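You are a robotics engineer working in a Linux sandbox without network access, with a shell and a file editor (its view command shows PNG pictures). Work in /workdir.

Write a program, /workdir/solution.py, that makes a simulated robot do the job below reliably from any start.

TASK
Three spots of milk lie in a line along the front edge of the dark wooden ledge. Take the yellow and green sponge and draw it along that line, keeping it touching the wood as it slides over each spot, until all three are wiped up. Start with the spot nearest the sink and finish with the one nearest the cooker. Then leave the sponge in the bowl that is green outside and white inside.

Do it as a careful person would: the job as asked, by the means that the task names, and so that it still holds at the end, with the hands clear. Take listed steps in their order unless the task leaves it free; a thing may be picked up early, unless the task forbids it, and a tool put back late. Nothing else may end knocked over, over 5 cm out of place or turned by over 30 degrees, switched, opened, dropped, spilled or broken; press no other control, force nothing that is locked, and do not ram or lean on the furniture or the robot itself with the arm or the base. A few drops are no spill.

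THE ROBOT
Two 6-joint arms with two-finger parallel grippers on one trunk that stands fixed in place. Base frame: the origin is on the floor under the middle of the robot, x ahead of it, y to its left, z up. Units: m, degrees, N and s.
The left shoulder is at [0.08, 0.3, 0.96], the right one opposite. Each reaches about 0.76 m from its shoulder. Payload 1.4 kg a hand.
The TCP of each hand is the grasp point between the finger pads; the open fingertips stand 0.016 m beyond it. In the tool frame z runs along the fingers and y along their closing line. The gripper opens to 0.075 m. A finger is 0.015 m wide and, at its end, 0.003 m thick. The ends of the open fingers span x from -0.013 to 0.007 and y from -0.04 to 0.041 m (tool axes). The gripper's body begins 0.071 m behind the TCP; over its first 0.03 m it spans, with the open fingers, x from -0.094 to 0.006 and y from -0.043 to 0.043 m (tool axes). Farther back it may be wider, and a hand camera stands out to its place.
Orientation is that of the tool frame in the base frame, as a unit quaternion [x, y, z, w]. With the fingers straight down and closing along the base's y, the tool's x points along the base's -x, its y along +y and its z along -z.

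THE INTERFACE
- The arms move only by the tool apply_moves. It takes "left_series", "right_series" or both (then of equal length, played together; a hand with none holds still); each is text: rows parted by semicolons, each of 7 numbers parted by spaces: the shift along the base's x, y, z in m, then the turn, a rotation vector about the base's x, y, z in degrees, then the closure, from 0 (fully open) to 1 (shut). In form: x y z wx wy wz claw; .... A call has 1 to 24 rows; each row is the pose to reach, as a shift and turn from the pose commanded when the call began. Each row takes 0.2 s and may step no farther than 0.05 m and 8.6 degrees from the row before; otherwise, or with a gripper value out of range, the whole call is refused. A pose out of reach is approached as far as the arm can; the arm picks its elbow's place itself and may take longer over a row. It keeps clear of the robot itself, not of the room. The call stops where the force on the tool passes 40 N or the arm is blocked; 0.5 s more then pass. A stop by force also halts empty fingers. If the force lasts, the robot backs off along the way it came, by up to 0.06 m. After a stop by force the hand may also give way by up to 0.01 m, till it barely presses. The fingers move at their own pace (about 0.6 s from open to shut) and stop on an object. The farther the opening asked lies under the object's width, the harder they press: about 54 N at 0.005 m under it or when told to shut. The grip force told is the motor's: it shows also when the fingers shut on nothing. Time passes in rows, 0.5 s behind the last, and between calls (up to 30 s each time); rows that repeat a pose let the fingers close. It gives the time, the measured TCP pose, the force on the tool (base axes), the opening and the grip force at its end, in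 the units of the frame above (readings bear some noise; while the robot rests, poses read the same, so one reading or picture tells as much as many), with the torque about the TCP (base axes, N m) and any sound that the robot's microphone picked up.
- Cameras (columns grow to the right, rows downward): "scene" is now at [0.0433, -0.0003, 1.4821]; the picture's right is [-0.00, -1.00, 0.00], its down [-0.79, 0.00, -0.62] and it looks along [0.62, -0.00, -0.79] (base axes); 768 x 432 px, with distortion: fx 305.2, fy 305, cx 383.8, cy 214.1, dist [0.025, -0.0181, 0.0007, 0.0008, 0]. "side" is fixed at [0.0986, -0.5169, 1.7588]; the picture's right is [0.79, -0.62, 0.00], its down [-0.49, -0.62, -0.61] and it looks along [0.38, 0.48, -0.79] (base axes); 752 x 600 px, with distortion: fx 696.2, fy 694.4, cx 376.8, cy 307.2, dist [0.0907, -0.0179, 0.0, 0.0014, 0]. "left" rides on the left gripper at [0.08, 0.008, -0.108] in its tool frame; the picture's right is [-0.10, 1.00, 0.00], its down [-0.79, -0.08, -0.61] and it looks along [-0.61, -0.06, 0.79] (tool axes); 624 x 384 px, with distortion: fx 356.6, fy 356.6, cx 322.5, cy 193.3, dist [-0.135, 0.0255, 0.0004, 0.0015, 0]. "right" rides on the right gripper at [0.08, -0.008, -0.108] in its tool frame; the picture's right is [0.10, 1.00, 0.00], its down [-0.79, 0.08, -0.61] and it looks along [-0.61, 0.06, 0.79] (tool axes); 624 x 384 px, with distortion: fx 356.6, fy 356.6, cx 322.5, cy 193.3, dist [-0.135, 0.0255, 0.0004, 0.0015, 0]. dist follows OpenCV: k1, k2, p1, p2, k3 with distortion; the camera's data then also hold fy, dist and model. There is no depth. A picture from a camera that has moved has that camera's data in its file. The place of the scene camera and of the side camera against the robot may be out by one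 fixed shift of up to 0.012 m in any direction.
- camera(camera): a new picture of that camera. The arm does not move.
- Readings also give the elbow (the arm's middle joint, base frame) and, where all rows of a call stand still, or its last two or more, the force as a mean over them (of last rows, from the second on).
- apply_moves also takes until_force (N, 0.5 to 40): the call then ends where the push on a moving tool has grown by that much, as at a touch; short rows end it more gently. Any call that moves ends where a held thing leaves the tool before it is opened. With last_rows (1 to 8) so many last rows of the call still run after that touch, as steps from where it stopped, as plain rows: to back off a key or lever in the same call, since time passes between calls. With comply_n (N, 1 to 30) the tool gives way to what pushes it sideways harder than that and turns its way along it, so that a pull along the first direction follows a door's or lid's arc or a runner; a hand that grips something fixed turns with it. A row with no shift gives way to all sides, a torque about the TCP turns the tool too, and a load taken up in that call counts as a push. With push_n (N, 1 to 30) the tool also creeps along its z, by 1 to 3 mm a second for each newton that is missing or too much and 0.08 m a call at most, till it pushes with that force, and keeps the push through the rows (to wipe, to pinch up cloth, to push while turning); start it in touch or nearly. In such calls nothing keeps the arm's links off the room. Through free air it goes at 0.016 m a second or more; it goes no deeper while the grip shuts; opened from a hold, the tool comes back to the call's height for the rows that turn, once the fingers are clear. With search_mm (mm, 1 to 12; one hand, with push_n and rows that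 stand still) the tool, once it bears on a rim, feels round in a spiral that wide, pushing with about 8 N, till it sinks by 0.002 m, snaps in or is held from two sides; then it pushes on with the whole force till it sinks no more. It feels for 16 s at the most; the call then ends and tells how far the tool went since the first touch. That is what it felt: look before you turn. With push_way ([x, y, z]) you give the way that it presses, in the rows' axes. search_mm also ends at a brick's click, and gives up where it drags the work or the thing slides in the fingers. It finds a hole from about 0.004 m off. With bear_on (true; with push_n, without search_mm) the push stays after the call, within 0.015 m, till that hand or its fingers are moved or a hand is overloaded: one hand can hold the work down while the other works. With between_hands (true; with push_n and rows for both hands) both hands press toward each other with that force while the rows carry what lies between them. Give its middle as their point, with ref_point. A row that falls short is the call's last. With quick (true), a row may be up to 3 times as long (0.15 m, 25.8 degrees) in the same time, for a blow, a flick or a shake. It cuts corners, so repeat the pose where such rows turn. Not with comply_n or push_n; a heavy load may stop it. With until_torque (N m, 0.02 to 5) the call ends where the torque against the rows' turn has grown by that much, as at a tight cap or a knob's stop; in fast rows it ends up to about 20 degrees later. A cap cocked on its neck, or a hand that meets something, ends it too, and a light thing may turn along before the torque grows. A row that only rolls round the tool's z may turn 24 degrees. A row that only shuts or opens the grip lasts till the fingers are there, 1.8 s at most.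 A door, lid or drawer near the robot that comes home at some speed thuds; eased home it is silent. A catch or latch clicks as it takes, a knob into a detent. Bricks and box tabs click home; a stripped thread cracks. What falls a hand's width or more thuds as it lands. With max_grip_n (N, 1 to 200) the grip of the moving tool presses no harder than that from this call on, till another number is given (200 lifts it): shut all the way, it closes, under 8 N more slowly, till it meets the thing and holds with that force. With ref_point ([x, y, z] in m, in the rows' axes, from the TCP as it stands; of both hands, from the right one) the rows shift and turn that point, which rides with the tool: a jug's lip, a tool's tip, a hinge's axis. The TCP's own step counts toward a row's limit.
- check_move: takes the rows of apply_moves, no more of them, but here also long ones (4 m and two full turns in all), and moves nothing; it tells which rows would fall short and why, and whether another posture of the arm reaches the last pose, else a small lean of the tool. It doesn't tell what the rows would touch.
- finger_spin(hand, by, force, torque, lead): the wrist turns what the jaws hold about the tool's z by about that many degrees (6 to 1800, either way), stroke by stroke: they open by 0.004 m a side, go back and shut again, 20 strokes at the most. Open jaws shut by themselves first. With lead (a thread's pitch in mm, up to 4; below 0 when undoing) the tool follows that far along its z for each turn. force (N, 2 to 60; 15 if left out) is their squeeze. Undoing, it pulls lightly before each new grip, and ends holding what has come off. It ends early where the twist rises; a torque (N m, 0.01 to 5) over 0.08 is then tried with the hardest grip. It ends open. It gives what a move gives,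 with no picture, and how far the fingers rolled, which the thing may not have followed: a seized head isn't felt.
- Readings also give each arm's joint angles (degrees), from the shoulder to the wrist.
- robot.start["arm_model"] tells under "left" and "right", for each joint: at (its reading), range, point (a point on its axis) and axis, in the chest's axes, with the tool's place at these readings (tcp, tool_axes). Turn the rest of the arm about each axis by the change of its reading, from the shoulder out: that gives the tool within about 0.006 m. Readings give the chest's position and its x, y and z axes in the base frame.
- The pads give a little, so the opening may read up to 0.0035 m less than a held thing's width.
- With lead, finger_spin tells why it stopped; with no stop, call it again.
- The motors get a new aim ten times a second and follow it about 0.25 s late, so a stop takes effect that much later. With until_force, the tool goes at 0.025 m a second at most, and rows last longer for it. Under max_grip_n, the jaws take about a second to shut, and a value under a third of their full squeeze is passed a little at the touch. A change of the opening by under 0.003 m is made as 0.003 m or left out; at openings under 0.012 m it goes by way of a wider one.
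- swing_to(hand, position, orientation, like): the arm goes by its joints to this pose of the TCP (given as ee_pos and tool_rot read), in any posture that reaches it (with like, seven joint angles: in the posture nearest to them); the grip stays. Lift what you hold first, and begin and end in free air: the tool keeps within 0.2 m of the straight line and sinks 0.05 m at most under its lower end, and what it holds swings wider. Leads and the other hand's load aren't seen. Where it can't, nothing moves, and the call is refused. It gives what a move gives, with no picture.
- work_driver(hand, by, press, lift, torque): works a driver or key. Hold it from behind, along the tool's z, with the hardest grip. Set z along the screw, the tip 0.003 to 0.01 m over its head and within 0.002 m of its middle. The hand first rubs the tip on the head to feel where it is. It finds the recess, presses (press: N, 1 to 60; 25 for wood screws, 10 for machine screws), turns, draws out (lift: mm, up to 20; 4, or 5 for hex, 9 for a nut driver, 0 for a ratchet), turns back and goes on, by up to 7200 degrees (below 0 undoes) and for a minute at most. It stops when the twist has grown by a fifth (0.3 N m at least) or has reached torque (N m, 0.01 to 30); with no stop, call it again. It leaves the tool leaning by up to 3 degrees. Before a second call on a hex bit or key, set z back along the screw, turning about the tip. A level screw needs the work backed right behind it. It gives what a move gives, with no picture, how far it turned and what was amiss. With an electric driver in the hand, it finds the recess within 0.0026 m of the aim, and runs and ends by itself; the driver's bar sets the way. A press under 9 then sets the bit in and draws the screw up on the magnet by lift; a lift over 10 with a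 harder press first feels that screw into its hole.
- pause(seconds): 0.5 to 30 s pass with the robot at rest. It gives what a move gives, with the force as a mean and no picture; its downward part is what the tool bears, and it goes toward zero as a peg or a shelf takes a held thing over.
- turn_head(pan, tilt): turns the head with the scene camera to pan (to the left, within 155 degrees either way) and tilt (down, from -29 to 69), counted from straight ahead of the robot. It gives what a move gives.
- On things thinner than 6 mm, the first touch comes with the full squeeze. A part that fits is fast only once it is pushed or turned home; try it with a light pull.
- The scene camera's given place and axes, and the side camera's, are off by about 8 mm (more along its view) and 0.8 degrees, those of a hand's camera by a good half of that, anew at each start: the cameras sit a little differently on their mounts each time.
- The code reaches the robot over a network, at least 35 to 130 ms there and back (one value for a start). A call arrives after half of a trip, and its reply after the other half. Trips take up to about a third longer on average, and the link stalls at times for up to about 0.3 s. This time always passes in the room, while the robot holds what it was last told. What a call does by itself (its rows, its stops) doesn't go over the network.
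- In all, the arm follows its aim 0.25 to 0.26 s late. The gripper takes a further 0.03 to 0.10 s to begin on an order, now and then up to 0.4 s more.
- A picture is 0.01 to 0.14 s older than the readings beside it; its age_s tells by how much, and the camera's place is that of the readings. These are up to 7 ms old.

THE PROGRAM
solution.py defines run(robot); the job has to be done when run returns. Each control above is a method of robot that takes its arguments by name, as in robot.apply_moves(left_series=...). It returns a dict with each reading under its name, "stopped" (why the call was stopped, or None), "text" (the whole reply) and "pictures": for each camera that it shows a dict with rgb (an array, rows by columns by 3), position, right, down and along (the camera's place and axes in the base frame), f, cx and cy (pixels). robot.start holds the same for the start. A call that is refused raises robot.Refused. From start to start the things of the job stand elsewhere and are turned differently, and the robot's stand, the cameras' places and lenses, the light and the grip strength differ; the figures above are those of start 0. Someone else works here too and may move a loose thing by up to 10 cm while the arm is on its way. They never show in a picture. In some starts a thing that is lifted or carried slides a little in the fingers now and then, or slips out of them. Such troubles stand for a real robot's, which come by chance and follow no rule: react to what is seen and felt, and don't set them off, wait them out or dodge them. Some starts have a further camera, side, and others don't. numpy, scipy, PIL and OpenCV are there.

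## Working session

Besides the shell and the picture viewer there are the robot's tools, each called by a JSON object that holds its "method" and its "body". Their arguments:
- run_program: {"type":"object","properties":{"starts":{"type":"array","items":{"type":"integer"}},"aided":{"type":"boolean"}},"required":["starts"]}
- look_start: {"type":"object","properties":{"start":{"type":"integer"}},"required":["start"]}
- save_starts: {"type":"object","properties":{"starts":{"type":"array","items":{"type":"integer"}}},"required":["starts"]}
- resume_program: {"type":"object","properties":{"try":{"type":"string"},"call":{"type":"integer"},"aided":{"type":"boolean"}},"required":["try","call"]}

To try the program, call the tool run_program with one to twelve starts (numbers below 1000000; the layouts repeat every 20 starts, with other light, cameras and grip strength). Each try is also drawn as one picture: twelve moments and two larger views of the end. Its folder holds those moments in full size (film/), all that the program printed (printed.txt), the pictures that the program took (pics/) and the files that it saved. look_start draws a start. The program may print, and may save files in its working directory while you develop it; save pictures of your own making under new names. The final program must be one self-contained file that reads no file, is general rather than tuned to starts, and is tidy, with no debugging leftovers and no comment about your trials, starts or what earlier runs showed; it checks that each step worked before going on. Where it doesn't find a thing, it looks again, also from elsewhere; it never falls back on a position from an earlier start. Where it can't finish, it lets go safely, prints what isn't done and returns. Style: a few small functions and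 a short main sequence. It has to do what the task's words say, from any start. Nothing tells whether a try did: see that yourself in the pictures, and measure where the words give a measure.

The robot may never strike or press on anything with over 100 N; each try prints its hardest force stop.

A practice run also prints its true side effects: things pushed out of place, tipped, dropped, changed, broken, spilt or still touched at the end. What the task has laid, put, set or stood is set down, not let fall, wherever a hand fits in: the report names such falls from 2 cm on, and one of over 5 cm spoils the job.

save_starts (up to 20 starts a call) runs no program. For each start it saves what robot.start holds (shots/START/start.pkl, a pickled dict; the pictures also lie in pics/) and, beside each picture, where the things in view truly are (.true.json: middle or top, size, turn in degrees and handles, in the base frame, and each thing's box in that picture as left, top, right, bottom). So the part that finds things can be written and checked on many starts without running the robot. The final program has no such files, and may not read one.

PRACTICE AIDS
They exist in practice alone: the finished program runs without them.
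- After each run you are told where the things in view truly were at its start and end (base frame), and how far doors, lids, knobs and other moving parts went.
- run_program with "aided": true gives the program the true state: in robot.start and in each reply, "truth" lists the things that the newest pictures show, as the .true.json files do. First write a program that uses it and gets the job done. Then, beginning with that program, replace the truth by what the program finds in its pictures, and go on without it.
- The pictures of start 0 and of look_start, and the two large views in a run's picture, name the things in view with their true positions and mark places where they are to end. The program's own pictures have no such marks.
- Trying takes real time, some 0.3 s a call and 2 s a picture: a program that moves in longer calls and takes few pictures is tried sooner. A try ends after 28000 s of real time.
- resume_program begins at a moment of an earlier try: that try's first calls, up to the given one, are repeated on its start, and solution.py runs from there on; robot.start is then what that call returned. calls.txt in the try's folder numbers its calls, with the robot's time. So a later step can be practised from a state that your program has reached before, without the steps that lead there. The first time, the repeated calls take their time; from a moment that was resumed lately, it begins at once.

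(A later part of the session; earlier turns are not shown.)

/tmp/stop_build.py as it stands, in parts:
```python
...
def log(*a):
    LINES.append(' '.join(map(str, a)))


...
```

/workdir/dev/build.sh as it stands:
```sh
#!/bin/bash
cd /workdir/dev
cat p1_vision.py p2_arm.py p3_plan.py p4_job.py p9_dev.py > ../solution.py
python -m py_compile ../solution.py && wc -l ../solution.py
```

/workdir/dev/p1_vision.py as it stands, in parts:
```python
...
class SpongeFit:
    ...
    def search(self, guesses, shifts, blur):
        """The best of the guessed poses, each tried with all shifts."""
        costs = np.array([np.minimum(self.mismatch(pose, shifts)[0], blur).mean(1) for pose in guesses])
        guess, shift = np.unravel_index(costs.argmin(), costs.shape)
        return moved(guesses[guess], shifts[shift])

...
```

```bash
cd /workdir/dev; cat p9_dev.py summ.py brief.sh t35.py x_abort.py; ./build.sh
```

```text
# ---------------------------------------------------------------- development only
import pickle, traceback
np.set_printoptions(precision=4, suppress=True, linewidth=220)
LOG, CLOCK, LINES = [], [0.0], []


def log(*a):
    LINES.append(' '.join(map(str, a)))


def fmt(v):
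    if isinstance(v, Arm):
        r, d = v.reply, v.side
        return (f"{d} pose={v.pose.p} ang={tool_angles(v.pose.R).round(1)} lag={((v.reading.p - v.aim.p) * 1000).round(1)} "
                f"F={r[d + '_contact_force']} w={r[d + '_gripper_width']} gf={r[d + '_gripper_force']}")
    if isinstance(v, Held):
        return f"Held(ang={tool_angles(v.grip.R).round(0)} p={v.grip.p} yaw={v.sponge.yaw:.0f} rest={v.sponge.rest})"
    if isinstance(v, Scene):
        return f"sponge={v.sponge} bowl={v.bowl} spots={v.spots[:, :2].round(3).tolist()} milk={len(v.milk)}"
    if isinstance(v, tuple):
        return "(" + ", ".join(a.side if isinstance(a, Arm) else fmt(a) for a in v) + ")"
    return f"{v:.3f}" if isinstance(v, float) else str(v)


def note(*values):
    log(f"[{CLOCK[0]:6.1f}]", *map(fmt, values))


class Spy:
    def __init__(self, robot):
        self.robot, self.start, self.Refused, self.n = robot, robot.start, robot.Refused, 0

    def __getattr__(self, name):
        def call(**kw):
            r = getattr(self.robot, name)(**kw)
            self.n += 1
            CLOCK[0] = r.get("clock", CLOCK[0])
            if name == "camera":
                LOG.append((self.n, kw["camera"], r))
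                line = ""
                for t in r.get("truth") or []:
                    if t["name"] == "sponge":
                        c = np.array(t["corners"])[:, :2]
                        e = sorted([c[1] - c[0], c[2] - c[1]], key=lambda v: -np.linalg.norm(v))[0]
                        line += f" sponge {t['centre']} yaw {(bearing(e) + 90) % 180 - 90:.0f} top {t['top_z']}"
                    if t["name"] == "cereal bowl":
                        line += f" bowl {t['centre']}"
                log(f"         #{self.n} pic {len(LOG) - 1} {kw['camera']}{line}")
            elif name == "apply_moves":
                d = next(k for k in kw if k.endswith("_series"))[:-7]
                extra = [l for l in r["text"].split("\n") if l and not l.startswith(("left", "right", "chest", "head", "clock"))]
                log(f"         #{self.n} {d[0]} rows={kw[d + '_series'].count(';') + 1} t={r['clock']:.1f} p={r[d + '_ee_pos']} "
                      f"ang={tool_angles(Rotation.from_quat(r[d + '_tool_rot']).as_matrix()).round(1)} F={r[d + '_contact_force']} "
                      f"w={r[d + '_gripper_width']} gf={r[d + '_gripper_force']} {r['stopped'] or ''} {extra or ''}")
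            return r
        return call


def _wrap():
    sight = Arm.sight

    def spy_sight(self, *a, **k):
        before = self.offset
        try:
            return sight(self, *a, **k)
        finally:
            note("sight", "offset", (self.offset * 1000).round(1), "twist", rotvec(self.twist).round(1), "share", SHARE[0], self)
    Arm.sight = spy_sight
    refine = SpongeFit.refine

    def spy_refine(self, *a, **k):
        out = refine(self, *a, **k)
        SHARE[0] = float(out[1])
        return out
    SpongeFit.refine = spy_refine


SHARE = [0.0]
_wrap()
_run = run


def run(robot):
    try:
        _run(Spy(robot))
    except Exception:
        print(traceback.format_exc())
    finally:
        open("log.txt", "w").write("\n".join(LINES) + "\n")
        pickle.dump([robot.start] + LOG, open("log.pkl", "wb"))


SABOTAGE = False
_approach, _play, _count, _trouble = approach, Arm.play, [0, 0], [None]
_run2 = run


def run(robot):
    if SABOTAGE:
        rng = np.random.default_rng(int(robot.start["pictures"]["scene"]["rgb"].sum()))
        _trouble[0] = ("roll", 1) if rng.random() < 0.5 else ("slip", rng.integers(2, 42))
        note("SABOTAGE plan", _trouble[0])
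    _run2(robot)


def approach(arm, held, scene):
    grasp = _approach(arm, held, scene)
    _count[0] += abs(tool_angles(held.grip.R)[0]) < 5
    if _trouble[0] == ("roll", _count[0]):
        _trouble[0] = None
        note("SABOTAGE roll")
        side = grasp.R[:, 1] * 0.008
        arm.settle(moved(arm.pose, side))
        return moved(grasp, side)
    return grasp


def spy_play(self, poses, *a):
    if self.held:
        _count[1] += 1
        if _trouble[0] == ("slip", _count[1]):
            note("SABOTAGE slip", self)
            held, claw, self.held, self.claw = self.held, self.claw, None, 0.0
            _play(self, poses[:max(1, len(poses) // 2)])
            self.held, self.claw, poses = held, claw, poses[len(poses) // 2:]
    return _play(self, poses, *a)


Arm.play = spy_play
# summ.py RUNDIR...: one line per try from the dev log
import sys,re,numpy as np
for d in sys.argv[1:]:
    L=open(d+'/log.txt').read().split('\n')
    pics=[l for l in L if ' pic ' in l]
    bowls=[np.array(eval(m.group(1))) for l in pics if (m:=re.search(r'bowl (\[.*?\])',l))]
    mv=max((np.linalg.norm(b-bowls[0]) for b in bowls),default=0)
    scenes=[l for l in L if '] scene ' in l]
    acts=''
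    for l in L:
        if '] scene ' in l: acts+=' |'+('S' if 'rest=90' in l else 'U' if 'rest=180' in l else '')+l.split('milk=')[1]
        elif '] pressed' in l: acts+='D'
        elif '] depth' in l: acts+='W'
        elif '] down' in l: acts+='B'
        elif 'SABOTAGE' in l: acts+='('+l.split('SABOTAGE ')[1][:4]+')'
        elif 'Setback:' in l: acts+='!'
        elif 'left the tool' in l and 'rows=1 ' not in l: acts+='~'
    sh=[float(m.group(1)) for l in L if (m:=re.search(r'share ([\d.]+)',l))]
    print(d.split('/')[-1],f'bowl moved {mv:.3f} minshare {min(sh,default=0):.2f}',acts)
#!/bin/bash
# brief.sh RUNDIR... : notes and stops only
for d in "$@"; do echo "=== $d"; f=$d/log.txt; [ -f $f ] || f=$d/printed.txt; grep -E '^\[|Setback|Traceback|Error|stopped|File|Not done|not done' $f | grep -v ' sight ' | cut -c1-${W:-230}; done
# one row a try: first look, three moments of the stroke, last look
import sys,glob,cv2,numpy as np,itertools
rows=[]
for d in sys.argv[1:]:
    P=sorted(glob.glob(d+'/pics/*.png'))[1:];P=[p for p in P if '/000_' not in p]
    S=[p for p in P if 'scene' in p];run=max((list(g) for k,g in itertools.groupby(P,lambda p:'scene' in p) if k),key=len)
    ims=[cv2.imread(p)[95:245,215:645] for p in (S[0],run[3],run[4],run[5],S[-1])]
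    ims=[cv2.resize(np.clip(i*(95/i.mean()),0,255).astype(np.uint8),(330,115),interpolation=cv2.INTER_AREA) for i in ims]
    cv2.putText(ims[0],d.split('start')[-1],(3,108),0,.5,(0,255,255),1);rows.append(np.hstack(ims))
cv2.imwrite('v.png',np.vstack(rows))


_slide, _aborted = slide, []


def slide(arm, corners):
    if _aborted:
        return _slide(arm, corners)
    _aborted.append(1)
    _slide(arm, corners[:2])
    note("SABOTAGE stop")
    raise Setback("injected stop in the stroke")
1145 ../solution.py
```

{"method": "run_program", "body": {"starts": [216,203,1020,90,1015,141,219,220,221,222,223,224], "aided": true}}

```text
start 216: the program ran to its end; ended at 201 s after 139 calls; force stops 0; side effects: none; picture: runs/048_start216/film.png
truly, at the start (base frame, m): sponge middle [0.486, -0.133, 0.926]; cereal bowl middle [0.665, -0.276, 0.944], turned -81.0 degrees
truly, at the end (base frame, m): sponge middle [0.669, -0.277, 0.951]; cereal bowl middle [0.665, -0.276, 0.944], turned -81.0 degrees
truly, parts that move: salt canister spout turns from 0 (shut) to 60 (open) degrees: -0 at the start, -0 to -0 on the way, -0 at the end; seasoning jar flip lid turns from 0 (shut) to 150 (open) degrees: -0 at the start, -0 to -0 on the way, -0 at the end; egg carton lid turns from 0 (shut) to 165 (open) degrees: 6.9 at the start, 6.9 to 6.9 on the way, 6.9 at the end
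Setback: the sponge is too far for this grip

start 203: the program ran to its end; ended at 127 s after 96 calls; force stops 0; side effects: none; picture: runs/048_start203/film.png
truly, at the start (base frame, m): sponge middle [0.533, 0.037, 0.926]; cereal bowl middle [0.456, -0.15, 0.944], turned 68.0 degrees; spinach leaf middle [0.672, -0.467, 0.979], turned 10.0 degrees; spinach leaf middle [0.679, -0.48, 0.98], turned -169.0 degrees; spinach leaf middle [0.691, -0.464, 0.948], turned 135.0 degrees; spinach leaf middle [0.691, -0.468, 0.954], turned 171.0 degrees; spinach leaf middle [0.689, -0.44, 0.971], turned -47.0 degrees; spinach leaf middle [0.686, -0.46, 0.968], turned -41.0 degrees; spinach leaf middle [0.693, -0.429, 0.977], turned -42.0 degrees; spinach leaf middle [0.7, -0.423, 0.964], turned 161.0 degrees; spinach leaf middle [0.68, -0.512, 0.974], turned -140.0 degrees; spinach leaf middle [0.692, -0.524, 0.967], turned -154.0 degrees; spinach leaf middle [0.708, -0.424, 0.969], turned -26.0 degrees; spinach leaf middle [0.718, -0.417, 0.955], turned 122.0 degrees; spinach leaf middle [0.717, -0.408, 0.973], turned 107.0 degrees; spinach leaf middle [0.718, -0.415, 0.975], turned 104.0 degrees
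truly, at the end (base frame, m): sponge middle [0.457, -0.153, 0.951]; cereal bowl middle [0.456, -0.15, 0.944], turned 68.0 degrees; spinach leaf middle [0.672, -0.467, 0.979], turned 10.0 degrees; spinach leaf middle [0.679, -0.48, 0.98], turned -169.0 degrees; spinach leaf middle [0.689, -0.44, 0.971], turned -47.0 degrees; spinach leaf middle [0.693, -0.429, 0.977], turned -42.0 degrees; spinach leaf middle [0.686, -0.46, 0.968], turned -41.0 degrees; spinach leaf middle [0.68, -0.512, 0.974], turned -140.0 degrees; spinach leaf middle [0.691, -0.468, 0.954], turned 171.0 degrees; spinach leaf middle [0.691, -0.464, 0.948], turned 135.0 degrees; spinach leaf middle [0.7, -0.423, 0.964], turned 161.0 degrees; spinach leaf middle [0.708, -0.424, 0.969], turned -26.0 degrees; spinach leaf middle [0.692, -0.524, 0.967], turned -154.0 degrees; spinach leaf middle [0.717, -0.408, 0.973], turned 107.0 degrees; spinach leaf middle [0.718, -0.415, 0.975], turned 104.0 degrees; spinach leaf middle [0.718, -0.417, 0.955], turned 122.0 degrees
truly, parts that move: seasoning jar flip lid turns from 0 (shut) to 150 (open) degrees: -0 at the start, -0 to -0 on the way, -0 at the end; salt canister spout turns from 0 (shut) to 60 (open) degrees: -0 at the start, -0 to -0 on the way, -0 at the end

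start 1020: the program ran to its end; ended at 176 s after 123 calls; force stops 0; side effects: none; picture: runs/048_start1020/film.png
truly, at the start (base frame, m): sponge middle [0.447, -0.117, 0.926]; cereal bowl middle [0.54, -0.319, 0.944], turned 118.0 degrees; spinach leaf middle [0.746, 0.272, 0.918], turned -69.0 degrees; seasoning jar middle [0.693, 0.088, 0.973], turned -20.0 degrees
truly, at the end (base frame, m): sponge middle [0.54, -0.32, 0.95]; cereal bowl middle [0.54, -0.319, 0.944], turned 118.0 degrees
truly, parts that move: salt canister spout turns from 0 (shut) to 60 (open) degrees: -0 at the start, -0 to -0 on the way, -0 at the end; seasoning jar flip lid turns from 0 (shut) to 150 (open) degrees: -0 at the start, -0 to -0 on the way, -0 at the end

start 90: the program ran to its end; ended at 181 s after 130 calls; force stops 0; side effects: none; picture: runs/048_start90/film.png
truly, at the start (base frame, m): sponge middle [0.495, -0.034, 0.926]; cereal bowl middle [0.668, -0.113, 0.944], turned -10.0 degrees
truly, at the end (base frame, m): sponge middle [0.671, -0.113, 0.951]; cereal bowl middle [0.667, -0.114, 0.944], turned -8.0 degrees
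truly, parts that move: salt canister spout turns from 0 (shut) to 60 (open) degrees: -0 at the start, -0 to -0 on the way, -0 at the end; seasoning jar flip lid turns from 0 (shut) to 150 (open) degrees: -0 at the start, -0 to -0 on the way, -0 at the end
Setback: the sponge is too far for this grip

start 1015: the program ran to its end; ended at 191 s after 138 calls; force stops 0; side effects: none; picture: runs/048_start1015/film.png
truly, at the start (base frame, m): sponge middle [0.517, 0.015, 0.926]; cereal bowl middle [0.59, -0.181, 0.944], turned 86.0 degrees; seasoning jar middle [0.693, 0.238, 0.973], turned -20.0 degrees; seasoning jar flip lid middle [0.693, 0.238, 1.04], turned to -0.0 degrees (shut 0.0, open 150.0); spinach leaf middle [0.722, -0.417, 0.979], turned 10.0 degrees
truly, at the end (base frame, m): sponge middle [0.592, -0.183, 0.951]; cereal bowl middle [0.59, -0.181, 0.944], turned 86.0 degrees; spinach leaf middle [0.722, -0.417, 0.979], turned 10.0 degrees; spinach leaf middle [0.729, -0.43, 0.98], turned -169.0 degrees; spinach leaf middle [0.73, -0.462, 0.974], turned -140.0 degrees
truly, parts that move: seasoning jar flip lid turns from 0 (shut) to 150 (open) degrees: -0 at the start, -0 to -0 on the way, -0 at the end; salt canister spout turns from 0 (shut) to 60 (open) degrees: -0 at the start, -0 to -0 on the way, -0 at the end
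Setback: the sponge is too far for this grip

start 141: the program ran to its end; ended at 205 s after 139 calls; force stops 0; side effects: none; picture: runs/048_start141/film.png
truly, at the start (base frame, m): sponge middle [0.559, -0.03, 0.926]; cereal bowl middle [0.51, -0.236, 0.944], turned -1.0 degrees; seasoning jar middle [0.693, 0.188, 0.973], turned -20.0 degrees; seasoning jar flip lid middle [0.693, 0.188, 1.04], turned to -0.0 degrees (shut 0.0, open 150.0); spinach leaf middle [0.746, 0.372, 0.918], turned -69.0 degrees
truly, at the end (base frame, m): sponge middle [0.517, -0.231, 0.95]; cereal bowl middle [0.517, -0.23, 0.944], turned -19.0 degrees; spinach leaf middle [0.722, -0.467, 0.979], turned 10.0 degrees; spinach leaf middle [0.729, -0.48, 0.98], turned -169.0 degrees
truly, parts that move: seasoning jar flip lid turns from 0 (shut) to 150 (open) degrees: -0 at the start, -0 to -0 on the way, -0 at the end; salt canister spout turns from 0 (shut) to 60 (open) degrees: -0 at the start, -0 to -0 on the way, -0 at the end
Setback: the sponge is too far for this grip
Setback: the sponge is too far for this grip

start 219: the program ran to its end; ended at 134 s after 99 calls; force stops 0; side effects: none; picture: runs/048_start219/film.png
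truly, at the start (base frame, m): sponge middle [0.525, -0.074, 0.926]; cereal bowl middle [0.543, -0.27, 0.944], turned 170.0 degrees; seasoning jar middle [0.693, 0.138, 0.973], turned -20.0 degrees; spinach leaf middle [0.746, 0.322, 0.918], turned -69.0 degrees; seasoning jar flip lid middle [0.693, 0.138, 1.04], turned to -0.0 degrees (shut 0.0, open 150.0)
truly, at the end (base frame, m): sponge middle [0.54, -0.268, 0.951]; cereal bowl middle [0.543, -0.27, 0.944], turned 170.0 degrees
truly, parts that move: seasoning jar flip lid turns from 0 (shut) to 150 (open) degrees: -0 at the start, -0 to -0 on the way, -0 at the end; salt canister spout turns from 0 (shut) to 60 (open) degrees: -0 at the start, -0 to -0 on the way, -0 at the end

start 220: the program ran to its end; ended at 171 s after 126 calls; force stops 0; side effects: none; picture: runs/048_start220/film.png
truly, at the start (base frame, m): sponge middle [0.447, -0.117, 0.926]; cereal bowl middle [0.54, -0.319, 0.944], turned 118.0 degrees; spinach leaf middle [0.746, 0.272, 0.918], turned -69.0 degrees; seasoning jar middle [0.693, 0.088, 0.973], turned -20.0 degrees
truly, at the end (base frame, m): sponge middle [0.54, -0.32, 0.95]; cereal bowl middle [0.54, -0.319, 0.944], turned 118.0 degrees
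truly, parts that move: seasoning jar flip lid turns from 0 (shut) to 150 (open) degrees: -0 at the start, -0 to -0 on the way, -0 at the end; salt canister spout turns from 0 (shut) to 60 (open) degrees: -0 at the start, -0 to -0 on the way, -0 at the end

start 221: the program ran to its end; ended at 212 s after 145 calls; force stops 0; side effects: none; picture: runs/048_start221/film.png
truly, at the start (base frame, m): sponge middle [0.559, -0.03, 0.926]; cereal bowl middle [0.51, -0.236, 0.944], turned -1.0 degrees; seasoning jar middle [0.693, 0.188, 0.973], turned -20.0 degrees; seasoning jar flip lid middle [0.693, 0.188, 1.04], turned to -0.0 degrees (shut 0.0, open 150.0); spinach leaf middle [0.746, 0.372, 0.918], turned -69.0 degrees
truly, at the end (base frame, m): sponge middle [0.509, -0.237, 0.95]; cereal bowl middle [0.51, -0.236, 0.944], turned -1.0 degrees; spinach leaf middle [0.722, -0.467, 0.979], turned 10.0 degrees; spinach leaf middle [0.729, -0.48, 0.98], turned -169.0 degrees
truly, parts that move: seasoning jar flip lid turns from 0 (shut) to 150 (open) degrees: -0 at the start, -0 to -0 on the way, -0 at the end; salt canister spout turns from 0 (shut) to 60 (open) degrees: -0 at the start, -0 to -0 on the way, -0 at the end
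Setback: the sponge is too far for this grip
Setback: the sponge is too far for this grip

start 222: the program ran to its end; ended at 143 s after 101 calls; force stops 0; side effects: none; picture: runs/048_start222/film.png
truly, at the start (base frame, m): sponge middle [0.441, -0.038, 0.926]; cereal bowl middle [0.497, -0.203, 0.944], turned 104.0 degrees; seasoning jar middle [0.693, 0.188, 0.973], turned -20.0 degrees; seasoning jar flip lid middle [0.693, 0.188, 1.04], turned to -0.0 degrees (shut 0.0, open 150.0); spinach leaf middle [0.746, 0.372, 0.918], turned -69.0 degrees
truly, at the end (base frame, m): sponge middle [0.495, -0.204, 0.951]; cereal bowl middle [0.497, -0.203, 0.944], turned 104.0 degrees
truly, parts that move: seasoning jar flip lid turns from 0 (shut) to 150 (open) degrees: -0 at the start, -0 to -0 on the way, -0 at the end; salt canister spout turns from 0 (shut) to 60 (open) degrees: -0 at the start, -0 to -0 on the way, -0 at the end

start 223: the program ran to its end; ended at 145 s after 103 calls; force stops 0; side effects: none; picture: runs/048_start223/film.png
truly, at the start (base frame, m): sponge middle [0.533, 0.037, 0.926]; cereal bowl middle [0.456, -0.15, 0.944], turned 68.0 degrees; spinach leaf middle [0.672, -0.467, 0.979], turned 10.0 degrees; spinach leaf middle [0.679, -0.48, 0.98], turned -169.0 degrees; spinach leaf middle [0.691, -0.468, 0.954], turned 171.0 degrees; spinach leaf middle [0.689, -0.44, 0.971], turned -47.0 degrees; spinach leaf middle [0.686, -0.46, 0.968], turned -41.0 degrees; spinach leaf middle [0.693, -0.429, 0.977], turned -42.0 degrees; spinach leaf middle [0.7, -0.423, 0.964], turned 161.0 degrees; spinach leaf middle [0.68, -0.512, 0.974], turned -140.0 degrees; spinach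 leaf middle [0.708, -0.424, 0.969], turned -26.0 degrees; spinach leaf middle [0.692, -0.524, 0.967], turned -154.0 degrees; spinach leaf middle [0.717, -0.408, 0.973], turned 107.0 degrees; spinach leaf middle [0.718, -0.415, 0.975], turned 104.0 degrees; spinach leaf middle [0.726, -0.409, 0.967], turned -62.0 degrees; spinach leaf middle [0.704, -0.54, 0.972], turned -126.0 degrees
truly, at the end (base frame, m): sponge middle [0.457, -0.151, 0.95]; cereal bowl middle [0.456, -0.15, 0.944], turned 68.0 degrees; spinach leaf middle [0.672, -0.467, 0.979], turned 10.0 degrees; spinach leaf middle [0.679, -0.48, 0.98], turned -169.0 degrees; spinach leaf middle [0.689, -0.44, 0.971], turned -47.0 degrees; spinach leaf middle [0.68, -0.512, 0.974], turned -140.0 degrees; spinach leaf middle [0.686, -0.46, 0.968], turned -41.0 degrees; spinach leaf middle [0.693, -0.429, 0.977], turned -42.0 degrees; spinach leaf middle [0.691, -0.468, 0.954], turned 171.0 degrees; spinach leaf middle [0.7, -0.423, 0.964], turned 161.0 degrees; spinach leaf middle [0.692, -0.524, 0.967], turned -154.0 degrees; spinach leaf middle [0.708, -0.424, 0.969], turned -26.0 degrees; spinach leaf middle [0.717, -0.408, 0.973], turned 107.0 degrees; spinach leaf middle [0.718, -0.415, 0.975], turned 104.0 degrees
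truly, parts that move: seasoning jar flip lid turns from 0 (shut) to 150 (open) degrees: -0 at the start, -0 to -0 on the way, -0 at the end; salt canister spout turns from 0 (shut) to 60 (open) degrees: -0 at the start, -0 to -0 on the way, -0 at the end

start 224: the program ran to its end; ended at 219 s after 155 calls; force stops 0; side effects: none; picture: runs/048_start224/film.png
truly, at the start (base frame, m): sponge middle [0.631, -0.108, 0.926]; cereal bowl middle [0.619, -0.294, 0.944], turned 89.0 degrees
truly, at the end (base frame, m): sponge middle [0.71, -0.262, 0.952]; cereal bowl middle [0.702, -0.262, 0.944], turned 87.0 degrees
truly, parts that move: salt canister spout turns from 0 (shut) to 60 (open) degrees: -0 at the start, -0 to -0 on the way, -0 at the end; seasoning jar flip lid turns from 0 (shut) to 150 (open) degrees: -0 at the start, -0 to -0 on the way, -0 at the end; egg carton lid turns from 0 (shut) to 165 (open) degrees: 6.9 at the start, 6.9 to 6.9 on the way, 6.9 at the end
Setback: the sponge is too far for this grip
Setback: the sponge is too far for this grip
```

```bash
cd /workdir/dev; python summ.py ../runs/048_*; python t35.py ../runs/048_*; grep -h -E 'pic .* scene|align' ../runs/048_start216/log.txt | grep -B1 align | cut -c1-160 | head -40
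```

```text
048_start1015 bowl moved 0.000 minshare 0.99  |3! |3 |3W |0B |0
048_start1020 bowl moved 0.000 minshare 0.99  |3 |3W |0B |0
048_start141 bowl moved 0.009 minshare 0.96  |3! |3! |3D |3W |0B |0
048_start203 bowl moved 0.000 minshare 0.97  |3W |0B |0
048_start216 bowl moved 0.000 minshare 0.84  |3 |3! |3W |0B |0
048_start219 bowl moved 0.000 minshare 0.84  |3W |0B |0
048_start220 bowl moved 0.000 minshare 0.97  |3 |3W |0B |0
048_start221 bowl moved 0.000 minshare 0.96  |3! |3! |3D |3W |0B |0
048_start222 bowl moved 0.000 minshare 0.94  |3~W |0B |0
048_start223 bowl moved 0.000 minshare 0.94  |3W |0B |0
048_start224 bowl moved 0.090 minshare 0.92  |3! |3D |3! |3W |0B |0
048_start90 bowl moved 0.001 minshare 0.94  |3! |3W |0B |0
         #71 pic 18 scene sponge [0.535, 0.351, 0.944] yaw -19 top 0.964 bowl [0.665, -0.276, 0.944]
[ 106.4] align [0.008 0.01  0.   ] believed [0.5298 0.3348 0.942 ]
         #79 pic 19 scene sponge [0.532, 0.347, 0.926] yaw -20 top 0.943 bowl [0.665, -0.276, 0.944]
[ 114.6] align [-0.006  0.     0.   ] believed [0.5369 0.3385 0.9284]
         #82 pic 20 scene sponge [0.535, 0.291, 0.927] yaw -19 top 0.947 bowl [0.665, -0.276, 0.944]
[ 118.5] align [0.002 0.    0.   ] believed [0.5312 0.2842 0.9288]
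         #85 pic 21 scene sponge [0.527, 0.215, 0.927] yaw -19 top 0.946 bowl [0.665, -0.276, 0.944]
[ 122.5] align [ 0.    -0.002  0.   ] believed [0.5255 0.2108 0.9288]
         #88 pic 22 scene sponge [0.532, 0.129, 0.927] yaw -19 top 0.945 bowl [0.665, -0.276, 0.944]
[ 126.6] align [ 0.    -0.004  0.   ] believed [0.5305 0.127  0.9286]
         #91 pic 23 scene sponge [0.529, 0.049, 0.927] yaw -20 top 0.945 bowl [0.665, -0.276, 0.944]
[ 130.6] align [ 0.    -0.002  0.   ] believed [0.5282 0.0449 0.9286]
         #94 pic 24 scene sponge [0.527, -0.031, 0.927] yaw -20 top 0.945 bowl [0.665, -0.276, 0.944]
[ 134.5] align [-0.002 -0.004  0.   ] believed [ 0.5271 -0.0336  0.9284]
```

View /workdir/dev/v.png

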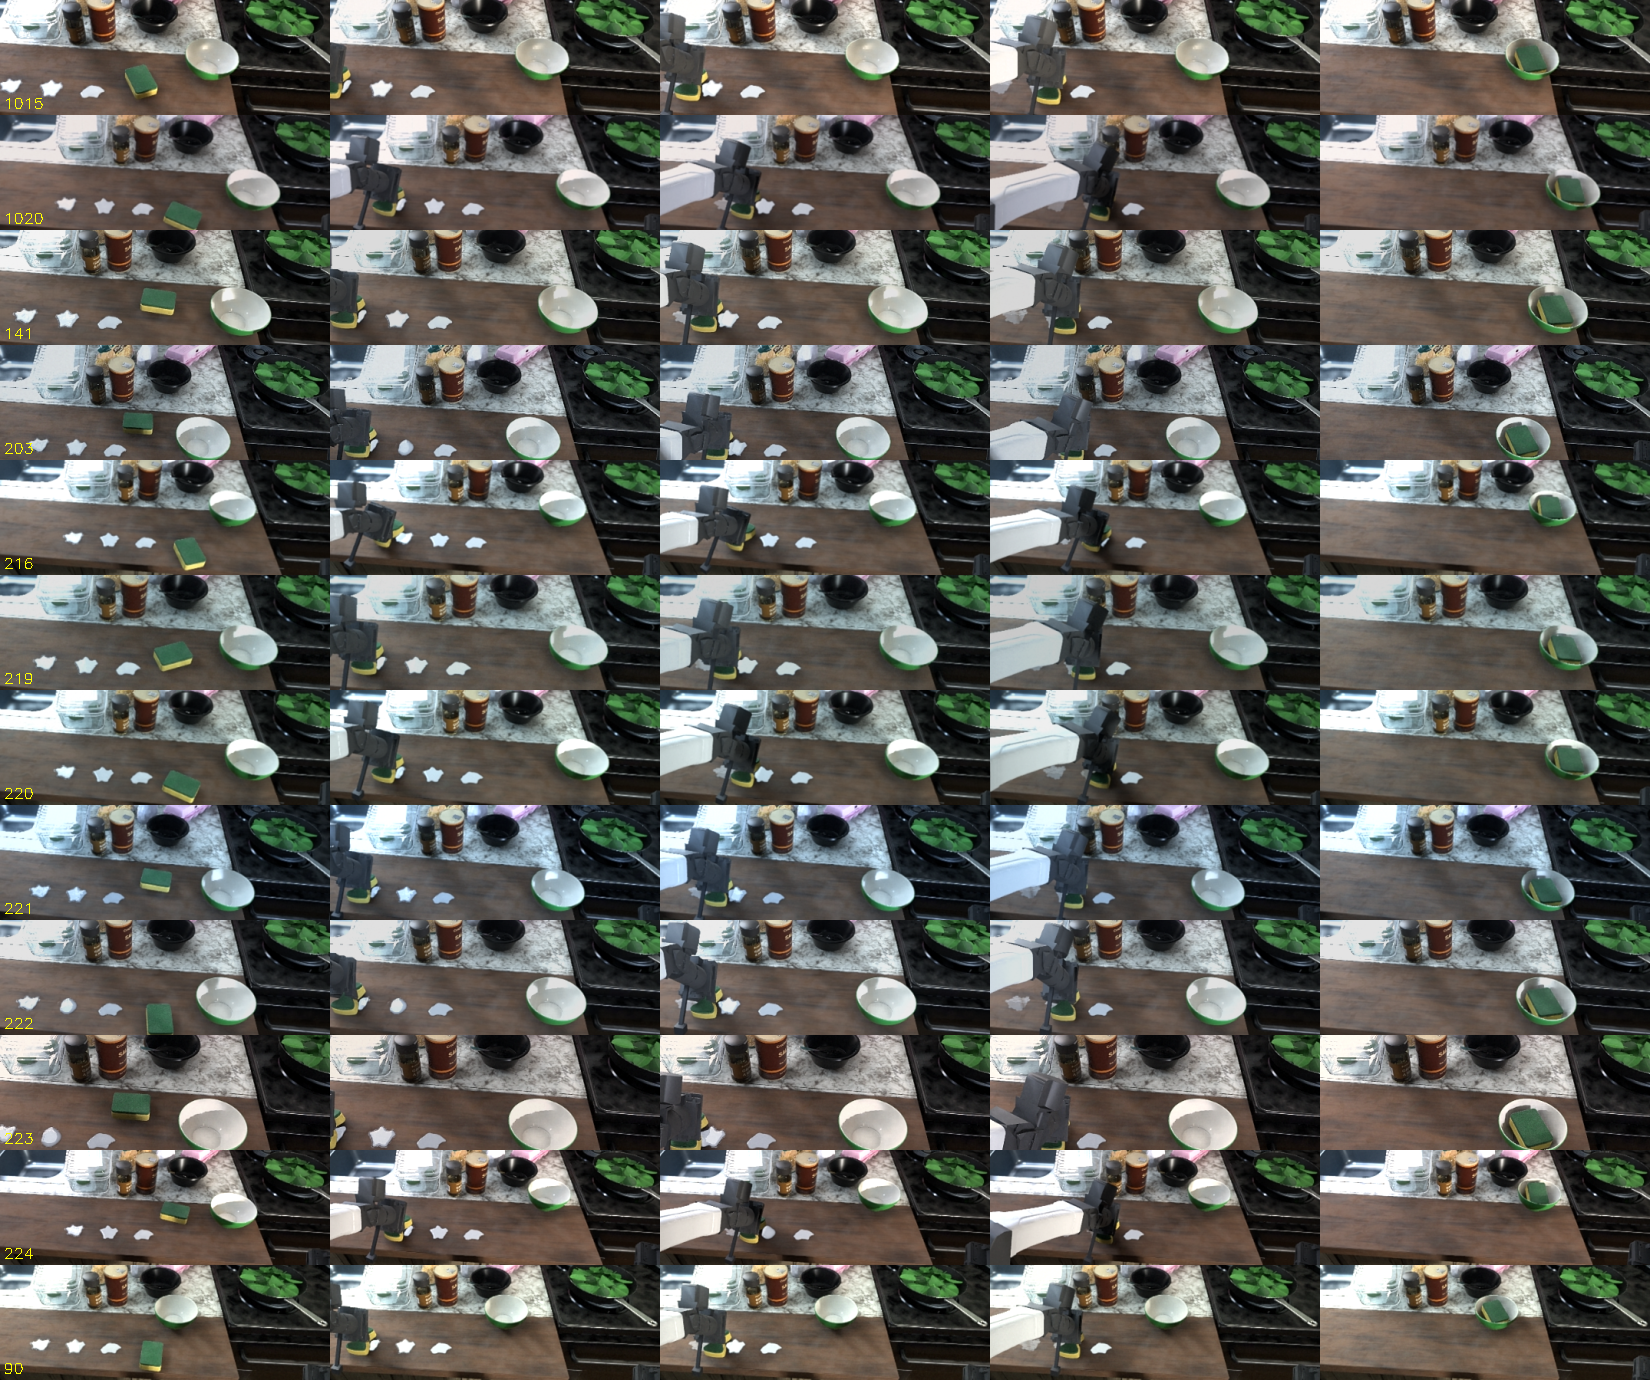

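```bash
cd /workdir/dev; grep -E 'pic |^\[' ../runs/048_start141/log.txt | grep -v ' sight \|stroke\|align' | cut -c1-250 | head -70
```

```text
         #3 pic 0 left sponge [0.559, -0.03, 0.926] yaw 84 top 0.942 bowl [0.51, -0.236, 0.944]
         #5 pic 1 left sponge [0.559, -0.03, 0.926] yaw 84 top 0.942 bowl [0.51, -0.236, 0.944]
[   4.5] clings left 1507 2162 175
         #9 pic 2 right sponge [0.559, -0.03, 0.926] yaw 84 top 0.942 bowl [0.51, -0.236, 0.944]
         #11 pic 3 right sponge [0.559, -0.03, 0.926] yaw 84 top 0.942 bowl [0.51, -0.236, 0.944]
[  11.1] clings right 2157 2230 45
         #14 pic 4 scene sponge [0.559, -0.03, 0.926] yaw 84 top 0.942 bowl [0.51, -0.236, 0.944]
[  14.9] scene sponge=Sponge(p=array([ 0.5583, -0.0306,  0.91  ]), yaw=82.2394436801213, rest=0) bowl=[ 0.507 -0.239  0.978] spots=[[0.486, 0.351], [0.486, 0.227], [0.481, 0.103]] milk=3
[  14.9] fetch left inf Held(ang=[-0. -0.  0.] p=[-0.004  0.     0.023] yaw=82 rest=0) 
[        carry (inf, left, Held(ang=[-0. -0.  0.] p=[-0.004  0.     0.023] yaw=82 rest=0), None, None) 
[        slide (0.496, right, Held(ang=[90. 45.  0.] p=[-0.     -0.0004  0.0303] yaw=-98 rest=0), [ 0.4743 -0.04    0.91  ], -60.000)
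         #16 pic 5 right sponge [0.559, -0.03, 0.926] yaw 84 top 0.942 bowl [0.51, -0.236, 0.944]
[  21.7] Setback: the sponge is too far for this grip
         #19 pic 6 right sponge [0.559, -0.03, 0.926] yaw 84 top 0.942 bowl [0.51, -0.236, 0.944]
         #21 pic 7 right sponge [0.559, -0.03, 0.926] yaw 84 top 0.942 bowl [0.51, -0.236, 0.944]
[  25.6] clings right 795 790 172
         #24 pic 8 scene sponge [0.559, -0.03, 0.926] yaw 84 top 0.942 bowl [0.51, -0.236, 0.944]
[  31.9] scene sponge=Sponge(p=array([ 0.5581, -0.0307,  0.91  ]), yaw=82.56353640187785, rest=0) bowl=[ 0.508 -0.238  0.978] spots=[[0.486, 0.351], [0.486, 0.227], [0.481, 0.103]] milk=3
[  31.9] fetch left inf Held(ang=[-0. -0.  0.] p=[-0.004  0.     0.023] yaw=83 rest=0) 
[        carry (inf, left, Held(ang=[-0. -0.  0.] p=[-0.004  0.     0.023] yaw=83 rest=0), None, None) 
[        slide (0.995, left, Held(ang=[65. 45.  0.] p=[-0.0027  0.0002  0.0303] yaw=-97 rest=0), [ 0.4743 -0.04    0.91  ], -60.000)
         #26 pic 9 left sponge [0.559, -0.03, 0.926] yaw 84 top 0.942 bowl [0.51, -0.236, 0.944]
[  39.0] Setback: the sponge is too far for this grip
         #29 pic 10 left sponge [0.559, -0.03, 0.926] yaw 84 top 0.942 bowl [0.51, -0.236, 0.944]
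         #31 pic 11 left sponge [0.559, -0.03, 0.926] yaw 84 top 0.942 bowl [0.51, -0.236, 0.944]
[  43.9] clings left 1244 807 126
         #35 pic 12 scene sponge [0.559, -0.03, 0.926] yaw 84 top 0.942 bowl [0.51, -0.236, 0.944]
[  51.8] scene sponge=Sponge(p=array([ 0.5582, -0.0307,  0.91  ]), yaw=82.48072423661132, rest=0) bowl=[ 0.506 -0.238  0.978] spots=[[0.486, 0.351], [0.486, 0.227], [0.481, 0.103]] milk=3
[  51.8] fetch left inf Held(ang=[-0. -0.  0.] p=[-0.004  0.     0.023] yaw=82 rest=0) 
[        carry (inf, left, Held(ang=[-0. -0.  0.] p=[-0.004  0.     0.023] yaw=82 rest=0), None, None) 
[        slide (1.045, right, Held(ang=[115.  45.   0.] p=[0.0027 0.0002 0.0303] yaw=-98 rest=0), [ 0.4543 -0.04    0.91  ], -50.000)
         #37 pic 13 right sponge [0.559, -0.03, 0.926] yaw 84 top 0.942 bowl [0.517, -0.23, 0.944]
         #41 pic 14 right sponge [0.559, -0.03, 0.926] yaw 84 top 0.942 bowl [0.517, -0.23, 0.944]
         #42 pic 15 scene sponge [0.559, -0.03, 0.926] yaw 84 top 0.942 bowl [0.517, -0.23, 0.944]
[  66.7] pressed right pose=[ 0.5667 -0.0296  0.9557] ang=[17.7 47.6  0.2] lag=[ 8.7  3.8 15.5] F=[-0.1, -0.4, 3.7] w=0.055 gf=0.0
[  72.8] dragged right pose=[ 0.4637 -0.041   0.9591] ang=[64.9 49.4 -4.2] lag=[23.4  9.5 18.9] F=[4.2, 2.1, 1.0] w=0.055 gf=0.2
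         #50 pic 16 right sponge [0.469, -0.046, 0.926] yaw -46 top 0.942 bowl [0.517, -0.23, 0.944]
         #52 pic 17 right sponge [0.469, -0.046, 0.926] yaw -46 top 0.942 bowl [0.517, -0.23, 0.944]
[  78.4] clings right 833 157 9
         #55 pic 18 scene sponge [0.469, -0.046, 0.926] yaw -46 top 0.942 bowl [0.517, -0.23, 0.944]
[  83.9] scene sponge=Sponge(p=array([ 0.4683, -0.0464,  0.91  ]), yaw=131.50895670061809, rest=0) bowl=[ 0.515 -0.233  0.978] spots=[[0.486, 0.351], [0.486, 0.227], [0.481, 0.103]] milk=3
[  83.9] fetch left 0.100 Held(ang=[-0. 34.  0.] p=[-0.004   0.      0.0242] yaw=-48 rest=0) 
[        carry (0.164, left, Held(ang=[-0. 34.  0.] p=[-0.004   0.      0.0242] yaw=-48 rest=0), [ 0.4543 -0.04    0.91  ], -50.000) 
[        slide (0.107, right, Held(ang=[90. 30.  0.] p=[-0.      0.004   0.0314] yaw=-48 rest=0), [ 0.4543 -0.04    0.91  ], -50.000)
         #57 pic 19 left sponge [0.469, -0.046, 0.926] yaw -46 top 0.942 bowl [0.517, -0.23, 0.944]
         #60 pic 20 left sponge [0.469, -0.046, 0.926] yaw -46 top 0.942 bowl [0.517, -0.23, 0.944]
         #61 pic 21 scene sponge [0.469, -0.046, 0.926] yaw -46 top 0.942 bowl [0.517, -0.23, 0.944]
[  96.8] entered left pose=[ 0.4642 -0.0409  0.9374] ang=[-48.4  33.9   0.2] lag=[-1.4  2.5  3.2] F=[-3.4, 3.6, -0.7] w=0.075 gf=0.1
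[ 105.8] lane 0.095 5
         #73 pic 22 scene sponge [0.489, 0.436, 0.939] yaw 1 top 0.958 bowl [0.517, -0.23, 0.944]
[ 120.2] depth left pose=[0.4895 0.4391 0.9303] ang=[-0.  35.8  0.7] lag=[ 5.8  3.1 12.1] F=[0.9, 0.8, 5.3] w=0.034 gf=11.1 0
         #79 pic 23 scene sponge [0.487, 0.434, 0.926] yaw 1 top 0.943 bowl [0.517, -0.23, 0.944]
         #82 pic 24 scene sponge [0.482, 0.357, 0.927] yaw 0 top 0.945 bowl [0.517, -0.23, 0.944]
         #85 pic 25 scene sponge [0.478, 0.272, 0.927] yaw 0 top 0.945 bowl [0.517, -0.23, 0.944]
         #88 pic 26 scene sponge [0.479, 0.192, 0.927] yaw 0 top 0.945 bowl [0.517, -0.23, 0.944]
         #91 pic 27 scene sponge [0.478, 0.11, 0.927] yaw 0 top 0.944 bowl [0.517, -0.23, 0.944]
         #95 pic 28 scene sponge [0.452, 0.061, 0.949] yaw 2 top 0.969 bowl [0.517, -0.23, 0.944]
[ 142.0] hand over 0.499 [0.4543 0.02   0.91  ] 20.000
         #104 pic 29 left sponge [0.45, 0.016, 0.926] yaw 21 top 0.942 bowl [0.517, -0.23, 0.944]
         #106 pic 30 left sponge [0.45, 0.016, 0.926] yaw 21 top 0.942 bowl [0.517, -0.23, 0.944]
[ 155.8] clings left 469 331 20
         #109 pic 31 scene sponge [0.45, 0.016, 0.926] yaw 21 top 0.942 bowl [0.517, -0.23, 0.944]
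[ 161.9] scene sponge=Sponge(p=array([0.4502, 0.0167, 0.91  ]), yaw=20.56205773748679, rest=0) bowl=[ 0.515 -0.233  0.978] spots=[[0.486, 0.351], [0.486, 0.227], [0.481, 0.103]] milk=0
[ 161.9] fetch right 0.319 Held(ang=[-0. 30.  0.] p=[-0.004   0.      0.0244] yaw=21 rest=0) 
[        carry (0.363, right, Held(ang=[-0. 30.  0.] p=[-0.004   0.      0.0244] yaw=21 rest=0), [0.4543 0.02   0.91  ], 20.000) 
[        slide (1.123, right, Held(ang=[65. 45.  0.] p=[-0.0027  0.0002  0.0303] yaw=21 rest=0), [0.4543 0.02   0.91  ], 20.000)
         #111 pic 32 right sponge [0.45, 0.016, 0.926] yaw 21 top 0.942 bowl [0.517, -0.23, 0.944]
         #114 pic 33 right sponge [0.45, 0.016, 0.926] yaw 21 top 0.942 bowl [0.517, -0.23, 0.944]
         #115 pic 34 scene sponge [0.45, 0.016, 0.926] yaw 21 top 0.942 bowl [0.517, -0.23, 0.944]
[ 175.2] entered right pose=[0.4452 0.0155 0.9414] ang=[20.9 30.   0.1] lag=[-1.2  0.2  7. ] F=[-1.6, -0.7, -0.1] w=0.075 gf=0.0
```

```bash
cd /workdir/dev; grep -E '#(1[4-9]|2[0-3]|3[4-9]|4[0-4]) |sight' ../runs/048_start141/log.txt | cut -c1-250 | head -30; ls ../runs/048_start141/pics | head -60 | tr '\n' ' '; ls ../runs/048_start141/film; sed -n 34,40p ../runs/048_start141/calls.txt | cut -c1-300
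```

```text
         #14 pic 4 scene sponge [0.559, -0.03, 0.926] yaw 84 top 0.942 bowl [0.51, -0.236, 0.944]
         #15 r rows=18 t=21.7 p=[0.5248, -0.0364, 0.995] ang=[-7.6 44.4 -0.2] F=[-6.9, -6.3, -3.8] w=0.075 gf=0.1  
         #16 pic 5 right sponge [0.559, -0.03, 0.926] yaw 84 top 0.942 bowl [0.51, -0.236, 0.944]
[  21.7] sight offset [ 21.6 -11.9 -17.2] twist [ 2.4 -5.4 -2.6] share 0.982 right pose=[ 0.5032 -0.0245  1.0122] ang=[-10.1  49.4   3. ] lag=[-3.6 -0.5  0.7] F=[-6.9, -6.3, -3.8] w=0.075 gf=0.1
         #17 r rows=1 t=22.9 p=[0.5249, -0.0364, 0.9952] ang=[-7.6 44.4 -0.2] F=[-4.5, -2.9, -1.9] w=0.075 gf=0.0  
         #18 r rows=2 t=23.9 p=[0.5252, -0.0364, 1.0537] ang=[-7.5 44.1 -0.4] F=[-2.1, -0.3, -0.6] w=0.075 gf=0.0  
         #19 pic 6 right sponge [0.559, -0.03, 0.926] yaw 84 top 0.942 bowl [0.51, -0.236, 0.944]
         #20 r rows=6 t=25.6 p=[0.5241, -0.0373, 1.071] ang=[-7.4 44.5  0.1] F=[1.7, 1.6, 0.9] w=0.075 gf=0.0  
         #21 pic 7 right sponge [0.559, -0.03, 0.926] yaw 84 top 0.942 bowl [0.51, -0.236, 0.944]
         #22 r rows=22 t=30.8 p=[0.2891, -0.4134, 0.9859] ang=[-7.6 15.5 -3.1] F=[-4.1, 3.0, -4.5] w=0.075 gf=0.0  
[  39.0] sight offset [11.6 -3.  -9.8] twist [-3.  -2.1 -0.4] share 1.000 left pose=[ 0.5203 -0.0069  1.005 ] ang=[-32.5  48.4  -1.5] lag=[-1.5  1.9  0.9] F=[-10.1, 7.0, -3.7] w=0.075 gf=0.0
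         #35 pic 12 scene sponge [0.559, -0.03, 0.926] yaw 84 top 0.942 bowl [0.51, -0.236, 0.944]
         #36 r rows=19 t=58.8 p=[0.5525, -0.0574, 0.9809] ang=[20.3 39.3 -0.4] F=[-5.8, -3.9, -2.2] w=0.075 gf=0.0  
         #37 pic 13 right sponge [0.559, -0.03, 0.926] yaw 84 top 0.942 bowl [0.517, -0.23, 0.944]
[  58.8] sight offset [ 17.   -1.8 -17. ] twist [ 2.6 -5.2 -1.9] share 0.968 right pose=[ 0.5355 -0.0556  0.9979] ang=[18.4 45.1  0.3] lag=[ 0.6 -0.5  3.8] F=[-5.8, -3.9, -2.2] w=0.075 gf=0.0
         #38 r rows=5 t=60.9 p=[0.5751, -0.0364, 0.957] ang=[20.  39.3 -0.8] F=[-8.3, -6.5, -2.4] w=0.075 gf=0.1  
         #39 r rows=3 t=62.1 p=[0.5756, -0.0355, 0.955] ang=[20.  39.3 -0.8] F=[1.9, 0.0, 1.0] w=0.075 gf=0.0  
         #40 r rows=3 t=63.4 p=[0.576, -0.0345, 0.9531] ang=[20.1 39.4 -0.7] F=[1.5, 0.5, 1.1] w=0.075 gf=0.0  
         #41 pic 14 right sponge [0.559, -0.03, 0.926] yaw 84 top 0.942 bowl [0.517, -0.23, 0.944]
[  63.4] sight offset [ 16.2  -2.5 -17.1] twist [ 2.4 -5.6 -2.1] share 0.960 right pose=[ 0.5598 -0.032   0.9702] ang=[17.9 45.4 -0.3] lag=[ 1.8 -0.7  7.3] F=[1.5, 0.5, 1.1] w=0.075 gf=0.0
         #42 pic 15 scene sponge [0.559, -0.03, 0.926] yaw 84 top 0.942 bowl [0.517, -0.23, 0.944]
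         #43 r rows=1 t=65.1 p=[0.576, -0.0344, 0.953] ang=[19.9 39.4 -0.5] F=[-3.0, -1.5, -0.3] w=0.055 gf=0.0  
         #44 r rows=5 t=66.7 p=[0.5829, -0.0321, 0.9386] ang=[19.7 41.6 -0.2] F=[-0.1, -0.4, 3.7] w=0.055 gf=0.0  
[  90.9] sight offset [ 8.9 -2.4 -7.6] twist [-2.2 -2.1  0.2] share 1.000 left pose=[ 0.431  -0.0027  0.993 ] ang=[-47.3  33.4   0.6] lag=[-0.6  3.2  2. ] F=[-5.6, 3.3, -2.9] w=0.075 gf=0.1
[  94.2] sight offset [ 9.2 -1.9 -7.9] twist [-2.1 -1.8  0.4] share 1.000 left pose=[ 0.4522 -0.0268  0.9693] ang=[-48.   33.8   0. ] lag=[0.4 3.  2.7] F=[-4.6, 4.4, -2.2] w=0.075 gf=0.1
[ 169.5] sight offset [ 14.7  -7.9 -12.7] twist [ 2.4 -5.8 -2.6] share 0.993 right pose=[ 0.4023 -0.0024  0.9905] ang=[20.2 30.1  0.5] lag=[-1.3 -1.   1.6] F=[-5.3, -4.9, -2.8] w=0.075 gf=0.0
[ 172.7] sight offset [ 14.9  -9.2 -13. ] twist [ 2.6 -5.6 -2.3] share 0.993 right pose=[0.429  0.0099 0.9702] ang=[21.2 29.7  0.2] lag=[-0.7 -0.4  4.2] F=[-5.8, -3.9, -1.0] w=0.075 gf=0.1
000_left.json 000_left.png 000_right.json 000_right.png 000_scene.json 000_scene.png 000_side.json 000_side.png 003_left.json 003_left.png 005_left.json 005_left.png 010_right.json 010_right.png 012_right.json 012_right.png 016_scene.json 016_scene.png 019_right.json 019_right.png 022_right.json 022_right.png 024_right.json 024_right.png 028_scene.json 028_scene.png 031_left.json 031_left.png 034_left.json 034_left.png 036_left.json 036_left.png 041_scene.json 041_scene.png 044_right.json 044_right.png 048_right.json 048_right.png 049_scene.json 049_scene.png 058_right.json 058_right.png 061_right.json 061_right.png 065_scene.json 065_scene.png 068_left.json 068_left.png 071_left.json 071_left.png 072_scene.json 072_scene.png 087_scene.json 087_scene.png 094_scene.json 094_scene.png 097_scene.json 097_scene.png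 100_scene.json 100_scene.png 00_0s.png
01_22s.png
02_39s.png
03_64s.png
04_84s.png
05_100s.png
06_114s.png
07_129s.png
08_142s.png
09_172s.png
10_191s.png
11_205s.png
34 51.8 s turn_head
35 51.9 s camera
36 58.8 s apply_moves
37 58.9 s camera
38 60.9 s apply_moves
39 62.1 s apply_moves
40 63.4 s apply_moves
```

```bash
cd /workdir/dev; cat > t51.py <<'E'
# small moves of the bowl between logged pictures, and what the arm did in between
import sys,re,numpy as np
n=0
for d in sys.argv[1:]:
    try: L=open(d+'/log.txt').read().split('\n')
    except OSError: continue
    last=None;buf=[];n+= any('bowl [' in l for l in L)
    for l in L:
        m=re.search(r' pic .*bowl (\[.*?\])',l)
        if m:
            b=np.array(eval(m.group(1)))
            if last is not None and 0.0025<np.linalg.norm(b-last)<0.035:
                tags=[re.sub(r'\s+',' ',x)[:70] for x in buf if ' rows=' in x][-2:]
                print(d.split('/')[-1],((b-last)*1000).round(0),'down' if any('] down' in x for x in buf) else '',tags)
            last=b;buf=[]
        else: buf.append(l)
print(n,'runs')
E
python t51.py ../runs/03[0-9]_* ../runs/04*_* | cut -c1-240
```

```text
042_start150 [-2. -4.  0.] down [' #86 r rows=1 t=136.8 p=[0.6689, -0.1135, 0.9713] ang=[16.5 59.1 2.1] ', ' #87 r rows=11 t=139.6 p=[0.6184, -0.1278, 1.0084] ang=[16.5 58.6 2.1]']
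042_start90 [-1. -3.  0.] down [' #98 r rows=1 t=152.2 p=[0.6694, -0.1154, 0.9764] ang=[18.7 60.1 2.7] ', ' #99 r rows=11 t=155.1 p=[0.6185, -0.1324, 1.0132] ang=[18.6 59.4 2.9]']
048_start141 [7. 6. 0.]  [' #36 r rows=19 t=58.8 p=[0.5525, -0.0574, 0.9809] ang=[20.3 39.3 -0.4]']
67 runs
```

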